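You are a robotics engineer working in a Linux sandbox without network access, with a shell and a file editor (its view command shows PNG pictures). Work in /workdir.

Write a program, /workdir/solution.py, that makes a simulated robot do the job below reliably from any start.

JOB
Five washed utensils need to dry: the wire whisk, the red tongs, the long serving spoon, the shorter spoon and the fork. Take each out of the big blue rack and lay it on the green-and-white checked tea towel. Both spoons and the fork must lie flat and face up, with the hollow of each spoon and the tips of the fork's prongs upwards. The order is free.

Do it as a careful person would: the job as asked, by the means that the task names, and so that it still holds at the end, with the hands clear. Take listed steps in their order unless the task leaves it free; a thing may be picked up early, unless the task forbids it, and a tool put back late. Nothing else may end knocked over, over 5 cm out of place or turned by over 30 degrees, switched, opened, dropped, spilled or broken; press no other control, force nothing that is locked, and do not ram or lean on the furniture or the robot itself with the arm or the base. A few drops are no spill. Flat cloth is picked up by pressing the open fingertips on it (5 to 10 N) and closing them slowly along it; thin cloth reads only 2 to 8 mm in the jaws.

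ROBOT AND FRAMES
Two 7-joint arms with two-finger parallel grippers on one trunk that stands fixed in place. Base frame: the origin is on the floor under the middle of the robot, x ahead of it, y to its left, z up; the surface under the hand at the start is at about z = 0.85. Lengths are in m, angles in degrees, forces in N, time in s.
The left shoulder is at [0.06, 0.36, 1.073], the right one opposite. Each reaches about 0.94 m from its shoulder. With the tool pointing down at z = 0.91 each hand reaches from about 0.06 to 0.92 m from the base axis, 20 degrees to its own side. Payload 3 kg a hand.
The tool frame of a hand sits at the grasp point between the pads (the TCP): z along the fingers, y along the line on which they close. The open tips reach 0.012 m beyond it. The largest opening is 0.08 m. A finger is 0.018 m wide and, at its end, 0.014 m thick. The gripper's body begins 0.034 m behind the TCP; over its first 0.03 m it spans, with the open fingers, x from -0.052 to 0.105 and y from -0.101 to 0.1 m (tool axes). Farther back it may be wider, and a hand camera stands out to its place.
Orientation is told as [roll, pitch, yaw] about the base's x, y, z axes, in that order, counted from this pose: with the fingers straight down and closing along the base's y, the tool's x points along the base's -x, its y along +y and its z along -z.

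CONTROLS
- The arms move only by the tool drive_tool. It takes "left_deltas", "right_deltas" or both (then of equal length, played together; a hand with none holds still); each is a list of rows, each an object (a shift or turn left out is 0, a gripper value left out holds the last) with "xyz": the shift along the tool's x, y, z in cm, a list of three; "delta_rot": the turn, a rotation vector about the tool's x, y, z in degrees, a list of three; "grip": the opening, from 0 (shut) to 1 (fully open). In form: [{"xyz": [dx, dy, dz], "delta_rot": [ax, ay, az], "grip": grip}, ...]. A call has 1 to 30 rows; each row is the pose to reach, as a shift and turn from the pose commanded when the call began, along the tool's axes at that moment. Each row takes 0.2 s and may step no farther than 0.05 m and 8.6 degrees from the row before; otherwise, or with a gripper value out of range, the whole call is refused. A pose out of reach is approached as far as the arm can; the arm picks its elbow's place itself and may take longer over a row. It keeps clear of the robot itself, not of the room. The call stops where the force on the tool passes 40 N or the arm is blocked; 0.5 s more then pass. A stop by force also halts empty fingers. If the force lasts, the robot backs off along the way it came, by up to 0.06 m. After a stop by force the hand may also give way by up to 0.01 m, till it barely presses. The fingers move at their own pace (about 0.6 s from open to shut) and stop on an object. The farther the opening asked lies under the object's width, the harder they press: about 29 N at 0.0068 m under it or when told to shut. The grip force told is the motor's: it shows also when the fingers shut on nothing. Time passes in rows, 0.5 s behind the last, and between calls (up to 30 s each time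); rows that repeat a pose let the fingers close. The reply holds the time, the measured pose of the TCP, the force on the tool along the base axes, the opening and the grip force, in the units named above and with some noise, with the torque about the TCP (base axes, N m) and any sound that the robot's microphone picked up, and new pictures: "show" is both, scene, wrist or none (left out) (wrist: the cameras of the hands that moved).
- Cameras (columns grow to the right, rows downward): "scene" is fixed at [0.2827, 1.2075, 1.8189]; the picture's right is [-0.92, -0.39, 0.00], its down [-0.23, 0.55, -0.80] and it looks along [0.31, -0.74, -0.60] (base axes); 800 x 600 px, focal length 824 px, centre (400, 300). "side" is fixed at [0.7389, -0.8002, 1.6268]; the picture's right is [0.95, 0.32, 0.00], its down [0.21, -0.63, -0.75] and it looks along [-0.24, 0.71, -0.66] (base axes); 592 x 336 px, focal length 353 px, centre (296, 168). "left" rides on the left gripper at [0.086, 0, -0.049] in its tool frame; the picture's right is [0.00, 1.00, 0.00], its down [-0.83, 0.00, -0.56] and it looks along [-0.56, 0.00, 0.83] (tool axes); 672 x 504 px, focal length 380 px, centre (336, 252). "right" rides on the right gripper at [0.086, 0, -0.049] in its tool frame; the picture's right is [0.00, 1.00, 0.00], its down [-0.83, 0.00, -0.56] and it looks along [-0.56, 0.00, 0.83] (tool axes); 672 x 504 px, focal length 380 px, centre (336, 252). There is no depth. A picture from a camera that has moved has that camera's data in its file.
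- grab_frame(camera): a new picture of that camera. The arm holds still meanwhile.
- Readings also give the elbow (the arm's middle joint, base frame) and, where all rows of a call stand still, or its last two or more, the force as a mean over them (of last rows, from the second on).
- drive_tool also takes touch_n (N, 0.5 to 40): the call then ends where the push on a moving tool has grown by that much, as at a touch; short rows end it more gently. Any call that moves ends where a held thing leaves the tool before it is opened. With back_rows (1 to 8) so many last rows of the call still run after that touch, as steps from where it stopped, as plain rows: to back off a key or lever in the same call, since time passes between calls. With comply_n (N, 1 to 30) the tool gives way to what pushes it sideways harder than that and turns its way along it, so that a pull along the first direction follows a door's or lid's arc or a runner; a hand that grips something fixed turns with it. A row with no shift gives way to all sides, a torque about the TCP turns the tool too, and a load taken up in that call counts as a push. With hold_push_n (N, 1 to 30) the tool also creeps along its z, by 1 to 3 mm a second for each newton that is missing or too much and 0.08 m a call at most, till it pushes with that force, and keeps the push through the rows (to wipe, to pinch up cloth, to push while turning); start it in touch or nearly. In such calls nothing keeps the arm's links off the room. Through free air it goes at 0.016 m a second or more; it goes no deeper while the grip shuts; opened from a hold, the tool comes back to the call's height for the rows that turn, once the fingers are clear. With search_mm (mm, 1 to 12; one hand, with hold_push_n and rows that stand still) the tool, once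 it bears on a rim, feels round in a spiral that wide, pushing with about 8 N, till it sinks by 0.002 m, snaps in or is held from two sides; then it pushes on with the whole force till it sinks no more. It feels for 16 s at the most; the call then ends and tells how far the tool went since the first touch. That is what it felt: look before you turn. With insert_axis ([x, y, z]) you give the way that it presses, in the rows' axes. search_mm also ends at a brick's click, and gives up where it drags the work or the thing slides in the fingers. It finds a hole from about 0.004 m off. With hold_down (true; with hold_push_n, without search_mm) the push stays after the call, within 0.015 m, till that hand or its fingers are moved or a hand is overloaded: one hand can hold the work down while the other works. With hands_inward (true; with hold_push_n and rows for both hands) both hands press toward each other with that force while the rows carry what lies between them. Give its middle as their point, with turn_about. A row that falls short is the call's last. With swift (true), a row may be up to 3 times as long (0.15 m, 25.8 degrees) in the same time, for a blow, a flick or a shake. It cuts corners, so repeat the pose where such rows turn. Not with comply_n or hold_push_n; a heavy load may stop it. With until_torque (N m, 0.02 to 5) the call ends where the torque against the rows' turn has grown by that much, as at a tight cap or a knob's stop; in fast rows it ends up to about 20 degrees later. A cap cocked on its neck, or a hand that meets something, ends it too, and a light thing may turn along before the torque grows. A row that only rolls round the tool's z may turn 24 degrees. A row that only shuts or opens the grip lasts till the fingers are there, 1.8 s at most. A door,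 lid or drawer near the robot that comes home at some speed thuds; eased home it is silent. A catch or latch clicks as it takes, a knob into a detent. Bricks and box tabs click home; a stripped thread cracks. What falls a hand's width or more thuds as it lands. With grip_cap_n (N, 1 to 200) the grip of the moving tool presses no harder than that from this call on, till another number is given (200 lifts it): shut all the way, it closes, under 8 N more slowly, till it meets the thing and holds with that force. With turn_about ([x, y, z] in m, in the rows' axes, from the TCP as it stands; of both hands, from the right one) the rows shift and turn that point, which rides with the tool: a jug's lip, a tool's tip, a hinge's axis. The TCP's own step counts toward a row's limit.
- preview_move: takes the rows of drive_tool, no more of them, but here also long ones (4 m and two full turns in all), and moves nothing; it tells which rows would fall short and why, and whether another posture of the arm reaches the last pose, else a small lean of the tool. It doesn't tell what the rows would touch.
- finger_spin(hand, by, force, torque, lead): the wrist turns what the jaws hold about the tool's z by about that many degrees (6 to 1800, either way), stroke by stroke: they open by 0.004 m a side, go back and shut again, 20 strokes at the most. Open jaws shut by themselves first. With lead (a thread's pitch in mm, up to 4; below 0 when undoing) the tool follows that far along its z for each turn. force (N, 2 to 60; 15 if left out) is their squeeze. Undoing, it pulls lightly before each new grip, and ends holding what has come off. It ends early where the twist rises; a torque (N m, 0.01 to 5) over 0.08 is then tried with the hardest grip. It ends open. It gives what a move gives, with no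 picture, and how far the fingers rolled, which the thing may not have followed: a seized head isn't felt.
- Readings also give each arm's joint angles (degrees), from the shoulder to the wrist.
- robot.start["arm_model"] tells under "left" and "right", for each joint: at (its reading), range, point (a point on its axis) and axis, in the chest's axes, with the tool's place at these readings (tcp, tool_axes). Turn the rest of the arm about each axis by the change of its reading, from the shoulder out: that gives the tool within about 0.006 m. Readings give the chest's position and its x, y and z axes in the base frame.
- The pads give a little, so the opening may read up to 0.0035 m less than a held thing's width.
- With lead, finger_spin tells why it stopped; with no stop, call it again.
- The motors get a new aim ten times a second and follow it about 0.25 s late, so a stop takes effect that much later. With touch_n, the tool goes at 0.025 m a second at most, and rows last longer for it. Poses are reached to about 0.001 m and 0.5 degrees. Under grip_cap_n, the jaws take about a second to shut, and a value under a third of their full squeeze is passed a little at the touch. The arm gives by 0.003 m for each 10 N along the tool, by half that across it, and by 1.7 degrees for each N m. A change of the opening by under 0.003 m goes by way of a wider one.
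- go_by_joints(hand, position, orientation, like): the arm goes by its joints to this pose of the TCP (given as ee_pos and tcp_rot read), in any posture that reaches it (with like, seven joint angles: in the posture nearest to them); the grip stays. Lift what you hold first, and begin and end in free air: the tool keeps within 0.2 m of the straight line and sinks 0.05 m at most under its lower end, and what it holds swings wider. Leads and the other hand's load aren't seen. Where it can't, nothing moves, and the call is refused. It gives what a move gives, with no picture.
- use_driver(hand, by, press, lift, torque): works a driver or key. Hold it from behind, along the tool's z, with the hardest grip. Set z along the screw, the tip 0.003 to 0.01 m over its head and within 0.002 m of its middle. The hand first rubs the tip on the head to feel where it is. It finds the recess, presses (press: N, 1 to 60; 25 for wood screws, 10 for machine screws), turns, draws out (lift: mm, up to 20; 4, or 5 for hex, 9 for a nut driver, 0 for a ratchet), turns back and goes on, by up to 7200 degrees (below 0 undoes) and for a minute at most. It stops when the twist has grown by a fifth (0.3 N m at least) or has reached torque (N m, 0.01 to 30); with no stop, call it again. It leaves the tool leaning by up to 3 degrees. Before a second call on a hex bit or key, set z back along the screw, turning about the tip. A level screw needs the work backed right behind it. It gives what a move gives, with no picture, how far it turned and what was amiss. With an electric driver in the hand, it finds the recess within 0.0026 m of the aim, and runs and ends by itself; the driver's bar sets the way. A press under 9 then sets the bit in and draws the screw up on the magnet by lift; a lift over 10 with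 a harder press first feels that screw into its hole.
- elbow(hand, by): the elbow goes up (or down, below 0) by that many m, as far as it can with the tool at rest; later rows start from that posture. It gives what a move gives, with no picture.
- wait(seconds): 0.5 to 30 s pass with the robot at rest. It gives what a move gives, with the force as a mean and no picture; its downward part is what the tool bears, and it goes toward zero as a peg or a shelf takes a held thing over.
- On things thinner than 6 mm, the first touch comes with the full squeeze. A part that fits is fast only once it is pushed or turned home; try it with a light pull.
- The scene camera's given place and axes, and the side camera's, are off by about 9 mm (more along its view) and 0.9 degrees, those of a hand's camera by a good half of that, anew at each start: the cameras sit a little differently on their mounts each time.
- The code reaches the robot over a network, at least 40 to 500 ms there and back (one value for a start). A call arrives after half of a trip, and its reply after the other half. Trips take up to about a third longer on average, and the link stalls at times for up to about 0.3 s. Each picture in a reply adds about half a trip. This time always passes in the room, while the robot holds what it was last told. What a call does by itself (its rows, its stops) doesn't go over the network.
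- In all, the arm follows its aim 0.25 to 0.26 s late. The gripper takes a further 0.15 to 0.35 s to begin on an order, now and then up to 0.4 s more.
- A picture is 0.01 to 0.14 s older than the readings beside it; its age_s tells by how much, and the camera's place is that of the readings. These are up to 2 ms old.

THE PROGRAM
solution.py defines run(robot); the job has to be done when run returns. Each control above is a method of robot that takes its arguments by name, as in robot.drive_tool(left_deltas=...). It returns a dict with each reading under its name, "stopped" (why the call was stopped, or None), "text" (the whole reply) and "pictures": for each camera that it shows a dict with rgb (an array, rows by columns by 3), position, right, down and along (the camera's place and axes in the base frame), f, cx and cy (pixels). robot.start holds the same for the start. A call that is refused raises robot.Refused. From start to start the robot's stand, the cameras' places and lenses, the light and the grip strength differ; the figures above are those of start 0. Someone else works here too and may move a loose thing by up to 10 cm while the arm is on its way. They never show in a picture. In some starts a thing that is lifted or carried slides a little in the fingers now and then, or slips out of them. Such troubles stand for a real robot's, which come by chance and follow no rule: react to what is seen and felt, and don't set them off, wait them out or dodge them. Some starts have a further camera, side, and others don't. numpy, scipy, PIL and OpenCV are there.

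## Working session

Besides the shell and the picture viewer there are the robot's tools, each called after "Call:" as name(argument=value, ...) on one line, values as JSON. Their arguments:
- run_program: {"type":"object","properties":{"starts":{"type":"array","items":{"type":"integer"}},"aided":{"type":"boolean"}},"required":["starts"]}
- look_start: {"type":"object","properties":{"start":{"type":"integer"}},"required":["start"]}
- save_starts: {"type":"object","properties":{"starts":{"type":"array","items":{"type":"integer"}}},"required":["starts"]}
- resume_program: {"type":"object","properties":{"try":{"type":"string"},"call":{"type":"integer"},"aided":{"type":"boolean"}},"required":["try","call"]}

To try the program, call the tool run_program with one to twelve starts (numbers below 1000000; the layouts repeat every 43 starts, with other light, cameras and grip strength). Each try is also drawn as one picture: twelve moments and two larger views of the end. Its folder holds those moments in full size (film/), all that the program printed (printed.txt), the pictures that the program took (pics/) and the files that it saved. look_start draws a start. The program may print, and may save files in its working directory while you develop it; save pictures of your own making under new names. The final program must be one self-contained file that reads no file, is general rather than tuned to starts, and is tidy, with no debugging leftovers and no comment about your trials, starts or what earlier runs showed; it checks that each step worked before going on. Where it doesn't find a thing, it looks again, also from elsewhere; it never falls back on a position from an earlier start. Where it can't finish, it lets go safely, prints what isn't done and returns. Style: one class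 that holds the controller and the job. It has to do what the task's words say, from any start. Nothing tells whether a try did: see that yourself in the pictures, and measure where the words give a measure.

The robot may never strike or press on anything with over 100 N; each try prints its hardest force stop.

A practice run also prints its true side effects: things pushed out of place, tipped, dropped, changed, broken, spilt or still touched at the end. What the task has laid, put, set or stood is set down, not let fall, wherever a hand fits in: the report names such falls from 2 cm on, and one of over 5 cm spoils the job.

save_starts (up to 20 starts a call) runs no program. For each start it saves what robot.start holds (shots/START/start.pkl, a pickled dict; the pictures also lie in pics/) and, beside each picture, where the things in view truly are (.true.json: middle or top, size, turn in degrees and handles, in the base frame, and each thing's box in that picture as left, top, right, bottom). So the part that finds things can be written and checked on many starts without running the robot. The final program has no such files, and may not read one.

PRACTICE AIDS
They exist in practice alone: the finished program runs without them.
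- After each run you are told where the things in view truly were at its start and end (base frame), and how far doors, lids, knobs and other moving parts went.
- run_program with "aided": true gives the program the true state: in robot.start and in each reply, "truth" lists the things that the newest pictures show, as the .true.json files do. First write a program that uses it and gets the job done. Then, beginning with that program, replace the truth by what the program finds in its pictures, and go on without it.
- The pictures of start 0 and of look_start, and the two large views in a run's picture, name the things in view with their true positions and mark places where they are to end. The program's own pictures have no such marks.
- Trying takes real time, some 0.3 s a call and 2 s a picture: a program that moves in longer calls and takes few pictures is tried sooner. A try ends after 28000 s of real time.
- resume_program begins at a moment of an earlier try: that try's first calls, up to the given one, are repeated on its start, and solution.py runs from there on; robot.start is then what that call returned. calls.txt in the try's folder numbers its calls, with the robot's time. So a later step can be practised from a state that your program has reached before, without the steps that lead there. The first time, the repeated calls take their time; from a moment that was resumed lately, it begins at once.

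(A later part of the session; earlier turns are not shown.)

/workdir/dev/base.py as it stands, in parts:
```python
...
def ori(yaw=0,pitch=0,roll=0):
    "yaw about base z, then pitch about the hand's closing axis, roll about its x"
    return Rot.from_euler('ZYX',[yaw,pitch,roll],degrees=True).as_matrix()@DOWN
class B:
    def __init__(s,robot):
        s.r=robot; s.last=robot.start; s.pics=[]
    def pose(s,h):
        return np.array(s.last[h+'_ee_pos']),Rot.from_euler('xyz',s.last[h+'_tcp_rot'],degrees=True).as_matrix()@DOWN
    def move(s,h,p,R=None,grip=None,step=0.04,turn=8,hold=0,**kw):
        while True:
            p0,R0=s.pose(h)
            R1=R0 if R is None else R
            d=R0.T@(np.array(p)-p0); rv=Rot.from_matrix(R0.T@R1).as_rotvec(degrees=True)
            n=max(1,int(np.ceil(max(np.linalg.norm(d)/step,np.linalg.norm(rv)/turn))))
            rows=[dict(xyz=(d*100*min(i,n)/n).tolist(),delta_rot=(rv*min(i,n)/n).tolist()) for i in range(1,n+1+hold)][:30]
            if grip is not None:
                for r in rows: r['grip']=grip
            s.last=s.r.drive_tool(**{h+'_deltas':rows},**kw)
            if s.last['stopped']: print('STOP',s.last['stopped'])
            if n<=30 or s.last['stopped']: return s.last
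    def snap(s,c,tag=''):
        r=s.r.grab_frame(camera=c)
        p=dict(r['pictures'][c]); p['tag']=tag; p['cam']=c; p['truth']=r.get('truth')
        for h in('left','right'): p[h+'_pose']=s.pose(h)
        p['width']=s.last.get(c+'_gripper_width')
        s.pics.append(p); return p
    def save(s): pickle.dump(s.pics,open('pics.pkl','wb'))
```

View /workdir/dev/v.png

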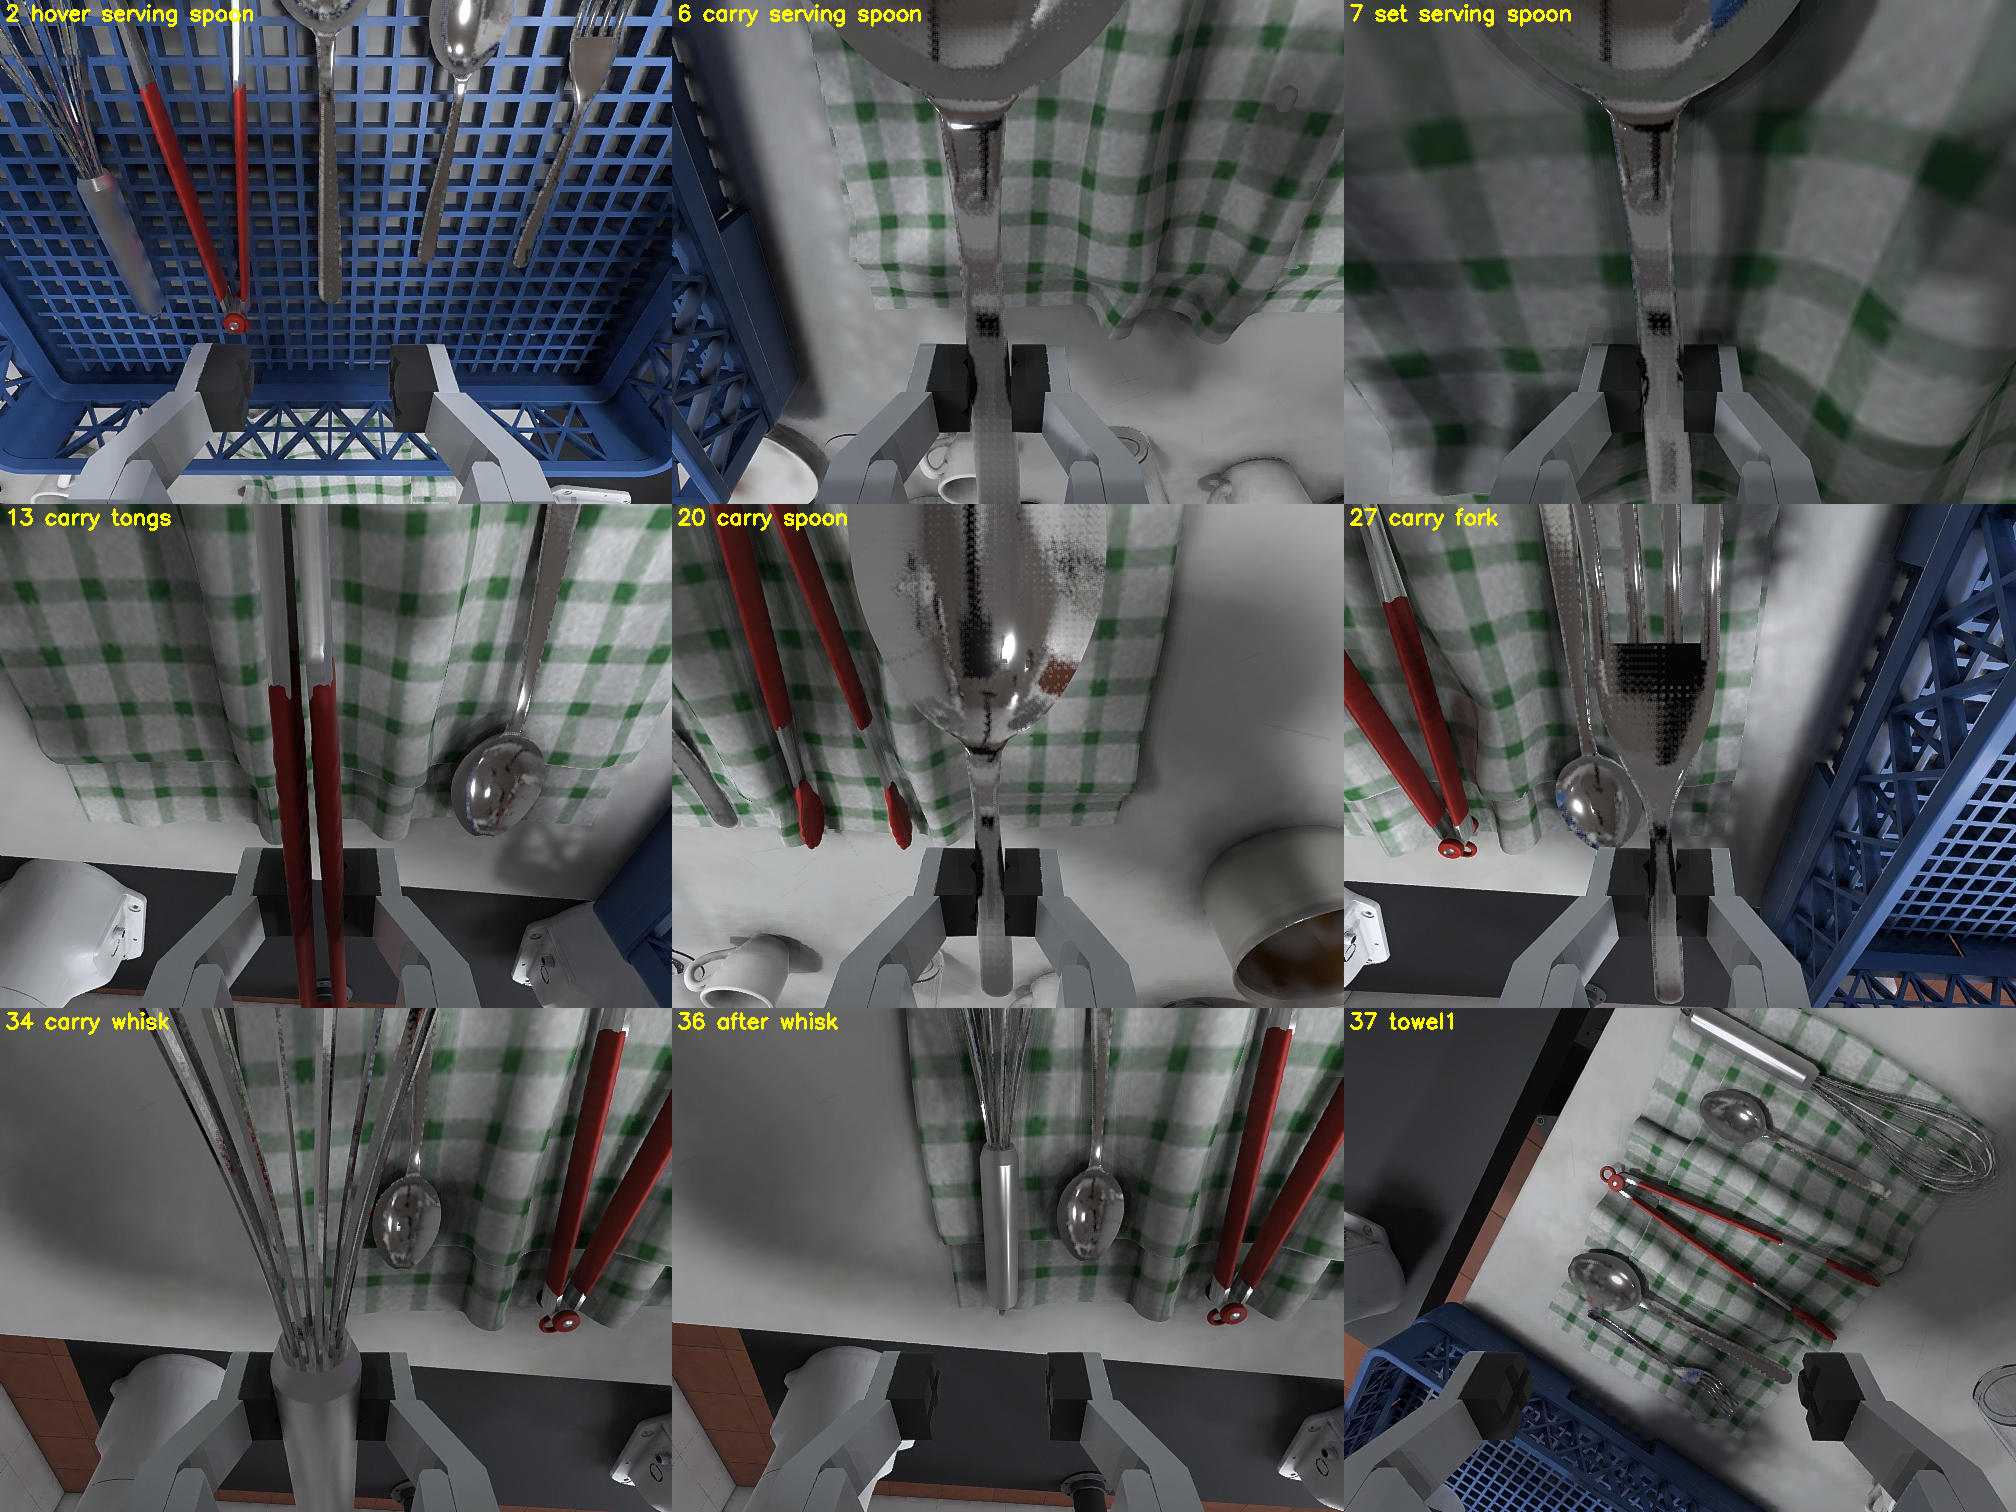

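```bash
cd /workdir; python3 - <<'E'
s=open('dev/base.py').read()
s=s.replace("if s.last['stopped']: print('STOP',s.last['stopped'])","if s.last['stopped'] and 'as much as was asked' not in s.last['stopped']: log('STOP',s.last['stopped'])")
s=s.replace("class B:","def log(*a):\n    with open('log.txt','a') as f: print(*a,file=f)\nclass B:")
open('dev/base.py','w').write(s)
E
cat dev/base.py > solution.py; cat >> solution.py <<'E'
SPEC={ # grasp offset toward handle end, opening, slot v, slot u, yaw
 'serving spoon':(0.02,0.04,0.118,0.0,0),
 'spoon':(0.015,0.04,-0.098,0.0,0),
 'fork':(0.015,0.04,-0.138,0.0,180),
 'tongs':(0.03,0.07,0.01,0.0,180),
 'whisk':(0.045,0.055,0.165,0.0,180)}
def run(robot):
    b=B(robot); T={}
    def upd(tr):
        for t in tr or []:
            o=T.get(t['name'])
            if o and t['name']!='saucer' and np.linalg.norm(np.subtract(o['centre'],t['centre']))>0.003: log('   moved',t['name'],o['centre'],o.get('yaw'),'->',t['centre'],t.get('yaw'),t.get('tilt'))
            T[t['name']]=t
    def snap(tag,c='right'):
        p=b.snap(c,tag); upd(p['truth'])
    def rep(tag):
        r=b.last; log(tag,r['clock'],r['right_ee_pos'],r['right_tcp_rot'],r['right_ft_force'],r['right_gripper_width'],r['right_grip_force'],[l for l in r['text'].split('\n') if not l.startswith(('left','right','clock','chest','stopped in row'))])
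    upd(robot.start['truth'])
    rk=np.array(T['blue cup rack']['centre']); tw=np.array(T['checked tea towel']['centre'])
    b.move('left',[0.40,0.55,1.25],ori(0,0))
    b.move('right',[tw[0]-0.02,tw[1]-0.03,1.2],ori(0,20)); snap('towel0')
    for n in ['serving spoon','tongs','spoon','fork','whisk']:
      off,op,v,u,py=SPEC[n]
      for attempt in range(3):
        log('==',n,attempt)
        b.move('right',b.pose('right')[0],ori(90))
        if attempt or n in('serving spoon','spoon'):
            b.move('right',[rk[0],rk[1]+0.05,1.25],ori(90,30)); snap('rack0')
        for k in range(3):
            t=T[n]; a=np.radians(t['yaw']); ax=np.array([np.cos(a),np.sin(a),0]); c=np.array(t['centre'])
            g=c-ax*off
            if n=='tongs': g=g+np.array([ax[1],-ax[0],0])*0.018
            if n=='fork': g[0]+=0.008
            if n=='whisk': g[0]-=0.008
            yaw=(t['yaw']+180+90)%360-90
            b.move('right',[g[0],g[1],1.03],ori(yaw),grip=op/0.08); snap('hover '+n)
            if np.linalg.norm(np.array(T[n]['centre'])-c)<0.003: break
        b.move('right',[g[0],g[1],0.90],ori(yaw))
        b.move('right',[g[0],g[1],0.855],ori(yaw),step=0.004,touch_n=3); rep('touch')
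        p,R=b.pose('right'); b.move('right',p+[0,0,0.002],R)
        p,R=b.pose('right'); b.move('right',p,R,grip=0,hold=3); rep('shut')
        b.move('right',[g[0],g[1],1.0],ori(yaw),step=0.025); rep('lift'); snap('lift '+n)
        if b.last['right_gripper_width']<0.002: continue
        tw=np.array(T['checked tea towel']['centre'])
        U=np.array([np.cos(0.113),np.sin(0.113),0]); V=np.array([-U[1],U[0],0])
        q=tw+U*u+V*v+U*off*(1 if py==0 else -1)
        b.move('right',[q[0],q[1],1.0],ori(py+6.5)); rep('carry'); snap('carry '+n)
        if b.last['right_gripper_width']>0.002:
            b.move('right',[q[0],q[1],0.90],ori(py+6.5),step=0.025); rep('down')
        if b.last['right_gripper_width']<0.002:
            b.move('right',[q[0],q[1]-0.1,1.2],ori(90,20),grip=1); snap('lost'); snap('lost','scene'); continue
        b.move('right',[q[0],q[1],0.86],ori(py+6.5),step=0.004,touch_n=3); rep('set')
        p,R=b.pose('right'); w=b.last['right_gripper_width']
        b.move('right',p,R,grip=(w+(0.012 if n!='tongs' else 0.04))/0.08,hold=3); rep('open')
        b.move('right',p+[0,0,0.14],R,step=0.025); snap('after '+n)
        break
    b.move('right',b.pose('right')[0],ori(90))
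    b.move('right',[tw[0]-0.02,tw[1]-0.03,1.2],ori(0,20),grip=1); snap('towel1')
    for n in SPEC: log(n,T[n]['centre'],T[n]['yaw'],T[n]['tilt'])
    b.save()
E
```

```text
(no output)
```

Call:
run_program(starts=[1,3,4,5,6,7,8,11], aided=true)

```text
start 1: the program ran to its end; ended at 224 s after 112 calls; force stops 0; side effects: none; picture: runs/006_start1/film.png
truly, at the start (base frame, m): whisk middle [0.63, -0.48, 0.89], turned -90.0 degrees; checked tea towel middle [0.474, 0.0, 0.858]; tongs middle [0.575, -0.475, 0.878], turned -90.0 degrees; serving spoon middle [0.49, -0.48, 0.874], turned -90.0 degrees; spoon middle [0.42, -0.48, 0.872], turned -90.0 degrees; fork middle [0.35, -0.48, 0.874], turned -90.0 degrees; blue cup rack middle [0.49, -0.5, 0.901], turned -90.0 degrees; middle bench drawer middle [0.418, 0.01, 0.713], slid to 0.0 (shut 0.0, open 0.4); wine glass middle [0.84, -0.21, 0.952], turned -90.0 degrees
truly, at the end (base frame, m): whisk middle [0.457, 0.166, 0.878], turned 7.0 degrees; checked tea towel middle [0.475, 0.002, 0.856]; tongs middle [0.43, 0.002, 0.867], turned 1.0 degrees; serving spoon middle [0.459, 0.117, 0.862], turned -174.0 degrees; spoon middle [0.486, -0.094, 0.862], turned -171.0 degrees; fork middle [0.488, -0.136, 0.863], turned 7.0 degrees; tea-stained mug middle [0.562, 0.56, 0.897], turned 85.0 degrees
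truly, parts that move: middle bench drawer slides from 0 (shut) to 400 (open) mm: 0 at the start, 0 to 0 on the way, 0 at the end; spray bottle trigger turns from 0 (shut) to 20 (open) degrees: -0 at the start, -0 to -0 on the way, -0 at the end

start 3: the program ran to its end; ended at 188 s after 92 calls; force stops 1, the hardest at 40 N; side effects: whisk was dropped, not set down; whisk was let fall 5 cm into its place; picture: runs/006_start3/film.png
truly, at the start (base frame, m): whisk middle [0.68, -0.28, 0.89], turned -90.0 degrees; checked tea towel middle [0.524, 0.2, 0.858]; tongs middle [0.625, -0.275, 0.878], turned -90.0 degrees; serving spoon middle [0.54, -0.28, 0.874], turned -90.0 degrees; spoon middle [0.47, -0.28, 0.872], turned -90.0 degrees; fork middle [0.4, -0.28, 0.874], turned -90.0 degrees; blue cup rack middle [0.54, -0.3, 0.901], turned -90.0 degrees; tumbler middle [0.84, 0.25, 0.896], turned -90.0 degrees; espresso cup middle [0.83, 0.1, 0.878], turned -110.0 degrees; mug middle [0.88, 0.402, 0.897], turned -90.0 degrees; wine glass middle [0.89, -0.01, 0.952], turned -90.0 degrees; milk pan middle [0.68, 0.64, 0.899], turned 90.0 degrees; middle bench drawer middle [0.468, 0.21, 0.713], slid to 0.0 (shut 0.0, open 0.4)
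truly, at the end (base frame, m): whisk middle [0.509, 0.343, 0.877], turned 3.0 degrees; checked tea towel middle [0.524, 0.2, 0.855]; tongs middle [0.521, 0.227, 0.868], turned 11.0 degrees; serving spoon middle [0.51, 0.297, 0.862], turned -169.0 degrees; spoon middle [0.534, 0.104, 0.862], turned -173.0 degrees; fork middle [0.538, 0.064, 0.863], turned 7.0 degrees; middle bench drawer middle [0.468, 0.21, 0.713], slid to 0.0 (shut 0.0, open 0.4); tumbler middle [0.84, 0.25, 0.896], turned -90.0 degrees; espresso cup middle [0.83, 0.1, 0.878], turned -110.0 degrees; milk pan middle [0.68, 0.64, 0.899], turned 90.0 degrees
truly, parts that move: middle bench drawer slides from 0 (shut) to 400 (open) mm: 0 at the start, 0 to 0 on the way, 0 at the end; right bench drawer slides from 0 (shut) to 400 (open) mm: 0 at the start, 0 to 0 on the way, 0 at the end

start 4: the program ran to its end; ended at 152 s after 90 calls; force stops 1, the hardest at 40 N; side effects: none; picture: runs/006_start4/film.png
truly, at the start (base frame, m): whisk middle [0.63, -0.48, 0.89], turned -90.0 degrees; checked tea towel middle [0.474, 0.0, 0.858]; tongs middle [0.575, -0.475, 0.878], turned -90.0 degrees; serving spoon middle [0.49, -0.48, 0.874], turned -90.0 degrees; spoon middle [0.42, -0.48, 0.872], turned -90.0 degrees; fork middle [0.35, -0.48, 0.874], turned -90.0 degrees; tumbler middle [0.79, 0.05, 0.896], turned -90.0 degrees; blue cup rack middle [0.49, -0.5, 0.901], turned -90.0 degrees; mug middle [0.83, 0.202, 0.897], turned -90.0 degrees; espresso cup middle [0.78, -0.1, 0.878], turned -110.0 degrees; milk pan middle [0.63, 0.44, 0.899], turned 90.0 degrees; wine glass middle [0.84, -0.21, 0.952], turned -90.0 degrees; red sink plug middle [0.96, 0.07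, 0.866], turned -90.0 degrees
truly, at the end (base frame, m): whisk middle [0.457, 0.164, 0.878], turned 6.0 degrees; checked tea towel middle [0.474, 0.001, 0.855]; tongs middle [0.471, 0.027, 0.867], turned 9.0 degrees; serving spoon middle [0.458, 0.117, 0.862], turned -174.0 degrees; spoon middle [0.485, -0.096, 0.862], turned -172.0 degrees; fork middle [0.488, -0.135, 0.864], turned 7.0 degrees; tea-stained mug middle [0.562, 0.56, 0.897], turned 85.0 degrees
truly, parts that move: middle bench drawer slides from 0 (shut) to 400 (open) mm: 0 at the start, 0 to 0 on the way, 0 at the end; spray bottle trigger turns from 0 (shut) to 20 (open) degrees: -0 at the start, -0 to -0 on the way, -0 at the end

start 5: the program ran to its end; ended at 156 s after 90 calls; force stops 1, the hardest at 40 N; side effects: none; picture: runs/006_start5/film.png
truly, at the start (base frame, m): whisk middle [0.63, -0.43, 0.89], turned -90.0 degrees; checked tea towel middle [0.474, 0.05, 0.858]; tongs middle [0.575, -0.425, 0.878], turned -90.0 degrees; serving spoon middle [0.49, -0.43, 0.874], turned -90.0 degrees; spoon middle [0.42, -0.43, 0.872], turned -90.0 degrees; fork middle [0.35, -0.43, 0.874], turned -90.0 degrees; blue cup rack middle [0.49, -0.45, 0.901], turned -90.0 degrees; tumbler middle [0.79, 0.1, 0.896], turned -90.0 degrees; espresso cup middle [0.78, -0.05, 0.878], turned -110.0 degrees
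truly, at the end (base frame, m): whisk middle [0.454, 0.212, 0.878], turned 6.0 degrees; checked tea towel middle [0.474, 0.05, 0.856]; tongs middle [0.471, 0.074, 0.868], turned 7.0 degrees; serving spoon middle [0.462, 0.167, 0.862], turned -174.0 degrees; spoon middle [0.485, -0.047, 0.862], turned -173.0 degrees; fork middle [0.488, -0.088, 0.863], turned 7.0 degrees; tea-stained mug middle [0.562, 0.61, 0.897], turned 85.0 degrees; milk pan middle [0.63, 0.49, 0.899], turned 90.0 degrees
truly, parts that move: right bench drawer slides from 0 (shut) to 400 (open) mm: 0 at the start, 0 to 0 on the way, 0 at the end; middle bench drawer slides from 0 (shut) to 400 (open) mm: 0 at the start, 0 to 0 on the way, 0 at the end; left bench drawer slides from 0 (shut) to 400 (open) mm: 0 at the start, 0 to 0 on the way, 0 at the end

start 6: the program ran to its end; ended at 162 s after 92 calls; force stops 0; side effects: whisk was dropped, not set down; whisk was let fall 5 cm into its place; picture: runs/006_start6/film.png
truly, at the start (base frame, m): whisk middle [0.68, -0.28, 0.89], turned -90.0 degrees; checked tea towel middle [0.524, 0.2, 0.858]; tongs middle [0.625, -0.275, 0.878], turned -90.0 degrees; serving spoon middle [0.54, -0.28, 0.874], turned -90.0 degrees; spoon middle [0.47, -0.28, 0.872], turned -90.0 degrees; fork middle [0.4, -0.28, 0.874], turned -90.0 degrees; blue cup rack middle [0.54, -0.3, 0.901], turned -90.0 degrees; wine glass middle [0.89, -0.01, 0.952], turned -90.0 degrees; tumbler middle [0.84, 0.25, 0.896], turned -90.0 degrees; used side plate middle [0.91, -0.15, 0.86], turned -90.0 degrees; espresso cup middle [0.83, 0.1, 0.878], turned -110.0 degrees; spray bottle trigger middle [1.02, -0.334, 1.075], turned to -0.0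 degrees (shut 0.0, open 20.0)
truly, at the end (base frame, m): whisk middle [0.507, 0.359, 0.876], turned 4.0 degrees; checked tea towel middle [0.524, 0.198, 0.856]; tongs middle [0.522, 0.224, 0.868], turned 6.0 degrees; serving spoon middle [0.507, 0.294, 0.862], turned -170.0 degrees; spoon middle [0.536, 0.1, 0.862], turned -173.0 degrees; fork middle [0.54, 0.061, 0.863], turned 7.0 degrees; middle bench drawer middle [0.468, 0.21, 0.713], slid to 0.0 (shut 0.0, open 0.4); tumbler middle [0.84, 0.25, 0.896], turned -90.0 degrees; milk pan middle [0.68, 0.64, 0.899], turned 90.0 degrees; espresso cup middle [0.83, 0.1, 0.878], turned -110.0 degrees
truly, parts that move: spray bottle trigger turns from 0 (shut) to 20 (open) degrees: -0 at the start, -0 to -0 on the way, -0 at the end; right bench drawer slides from 0 (shut) to 400 (open) mm: 0 at the start, 0 to 0 on the way, 0 at the end; middle bench drawer slides from 0 (shut) to 400 (open) mm: 0 at the start, 0 to 0 on the way, 0 at the end; left bench drawer slides from 0 (shut) to 400 (open) mm: 0 at the start, 0 to 0 on the way, 0 at the end

start 7: the program ran to its end; ended at 160 s after 90 calls; force stops 0; side effects: none; picture: runs/006_start7/film.png
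truly, at the start (base frame, m): whisk middle [0.63, -0.48, 0.89], turned -90.0 degrees; checked tea towel middle [0.474, 0.0, 0.858]; tongs middle [0.575, -0.475, 0.878], turned -90.0 degrees; serving spoon middle [0.49, -0.48, 0.874], turned -90.0 degrees; spoon middle [0.42, -0.48, 0.872], turned -90.0 degrees; fork middle [0.35, -0.48, 0.874], turned -90.0 degrees; blue cup rack middle [0.49, -0.5, 0.901], turned -90.0 degrees
truly, at the end (base frame, m): whisk middle [0.458, 0.164, 0.878], turned 5.0 degrees; checked tea towel middle [0.475, -0.002, 0.855]; tongs middle [0.475, 0.023, 0.867], turned 6.0 degrees; serving spoon middle [0.46, 0.117, 0.862], turned -173.0 degrees; spoon middle [0.488, -0.097, 0.862], turned -174.0 degrees; fork middle [0.492, -0.139, 0.863], turned 7.0 degrees; tea-stained mug middle [0.562, 0.56, 0.897], turned 85.0 degrees
truly, parts that move: right bench drawer slides from 0 (shut) to 400 (open) mm: 0 at the start, 0 to 0 on the way, 0 at the end; middle bench drawer slides from 0 (shut) to 400 (open) mm: 0 at the start, 0 to 0 on the way, 0 at the end; left bench drawer slides from 0 (shut) to 400 (open) mm: 0 at the start, 0 to 0 on the way, 0 at the end; spray bottle trigger turns from 0 (shut) to 20 (open) degrees: -0 at the start, -0 to -0 on the way, -0 at the end

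start 8: the program ran to its end; ended at 172 s after 90 calls; force stops 1, the hardest at 40 N; side effects: none; picture: runs/006_start8/film.png
truly, at the start (base frame, m): whisk middle [0.63, -0.43, 0.89], turned -90.0 degrees; checked tea towel middle [0.474, 0.05, 0.858]; tongs middle [0.575, -0.425, 0.878], turned -90.0 degrees; serving spoon middle [0.49, -0.43, 0.874], turned -90.0 degrees; spoon middle [0.42, -0.43, 0.872], turned -90.0 degrees; fork middle [0.35, -0.43, 0.874], turned -90.0 degrees; blue cup rack middle [0.49, -0.45, 0.901], turned -90.0 degrees; tumbler middle [0.79, 0.1, 0.896], turned -90.0 degrees; espresso cup middle [0.78, -0.05, 0.878], turned -110.0 degrees; mug middle [0.83, 0.252, 0.897], turned -90.0 degrees; wine glass middle [0.84, -0.16, 0.952], turned -90.0 degrees; milk pan middle [0.63, 0.49, 0.899], turned 90.0 degrees
truly, at the end (base frame, m): whisk middle [0.456, 0.211, 0.878], turned 7.0 degrees; checked tea towel middle [0.474, 0.045, 0.856]; tongs middle [0.47, 0.075, 0.867], turned 11.0 degrees; serving spoon middle [0.532, 0.156, 0.862], turned -169.0 degrees; spoon middle [0.484, -0.049, 0.861], turned -174.0 degrees; fork middle [0.491, -0.09, 0.863], turned 7.0 degrees; tea-stained mug middle [0.562, 0.61, 0.897], turned 85.0 degrees; milk pan middle [0.63, 0.49, 0.899], turned 90.0 degrees
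truly, parts that move: right bench drawer slides from 0 (shut) to 400 (open) mm: 0 at the start, 0 to 0 on the way, 0 at the end; middle bench drawer slides from 0 (shut) to 400 (open) mm: 0 at the start, 0 to 0 on the way, 0 at the end; left bench drawer slides from 0 (shut) to 400 (open) mm: 0 at the start, 0 to 0 on the way, 0 at the end; spray bottle trigger turns from 0 (shut) to 20 (open) degrees: -0 at the start, -0 to -0 on the way, -0 at the end

start 11: the program ran to its end; ended at 156 s after 101 calls; force stops 1, the hardest at 40 N; side effects: none; picture: runs/006_start11/film.png
truly, at the start (base frame, m): whisk middle [0.63, -0.33, 0.89], turned -90.0 degrees; checked tea towel middle [0.474, 0.15, 0.858]; tongs middle [0.575, -0.325, 0.878], turned -90.0 degrees; serving spoon middle [0.49, -0.33, 0.874], turned -90.0 degrees; spoon middle [0.42, -0.33, 0.872], turned -90.0 degrees; fork middle [0.35, -0.33, 0.874], turned -90.0 degrees; blue cup rack middle [0.49, -0.35, 0.901], turned -90.0 degrees; wine glass middle [0.84, -0.06, 0.952], turned -90.0 degrees; used side plate middle [0.86, -0.2, 0.86], turned -90.0 degrees; tumbler middle [0.79, 0.2, 0.896], turned -90.0 degrees; saucer middle [0.825, -0.476, 0.879], turned -89.0 degrees; saucer middle [0.825, -0.475, 0.872], turned -78.0 degrees; spray bottle trigger middle [0.97, -0.383, 1.075], turned to -0.0 degrees (shut 0.0, open 20.0); saucer middle [0.825, -0.475, 0.866], turned -93.0 degrees
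truly, at the end (base frame, m): whisk middle [0.455, 0.313, 0.878], turned 7.0 degrees; checked tea towel middle [0.474, 0.148, 0.855]; tongs middle [0.469, 0.175, 0.867], turned 7.0 degrees; serving spoon middle [0.462, 0.268, 0.862], turned -174.0 degrees; spoon middle [0.484, 0.054, 0.862], turned -173.0 degrees; fork middle [0.487, 0.01, 0.863], turned 7.0 degrees; tea-stained mug middle [0.562, 0.71, 0.897], turned 85.0 degrees; milk pan middle [0.63, 0.59, 0.899], turned 90.0 degrees
truly, parts that move: spray bottle trigger turns from 0 (shut) to 20 (open) degrees: -0 at the start, -0 to -0 on the way, -0 at the end; right bench drawer slides from 0 (shut) to 400 (open) mm: 0 at the start, 0 to 0 on the way, 0 at the end; middle bench drawer slides from 0 (shut) to 400 (open) mm: 0 at the start, 0 to 0 on the way, 0 at the end
```

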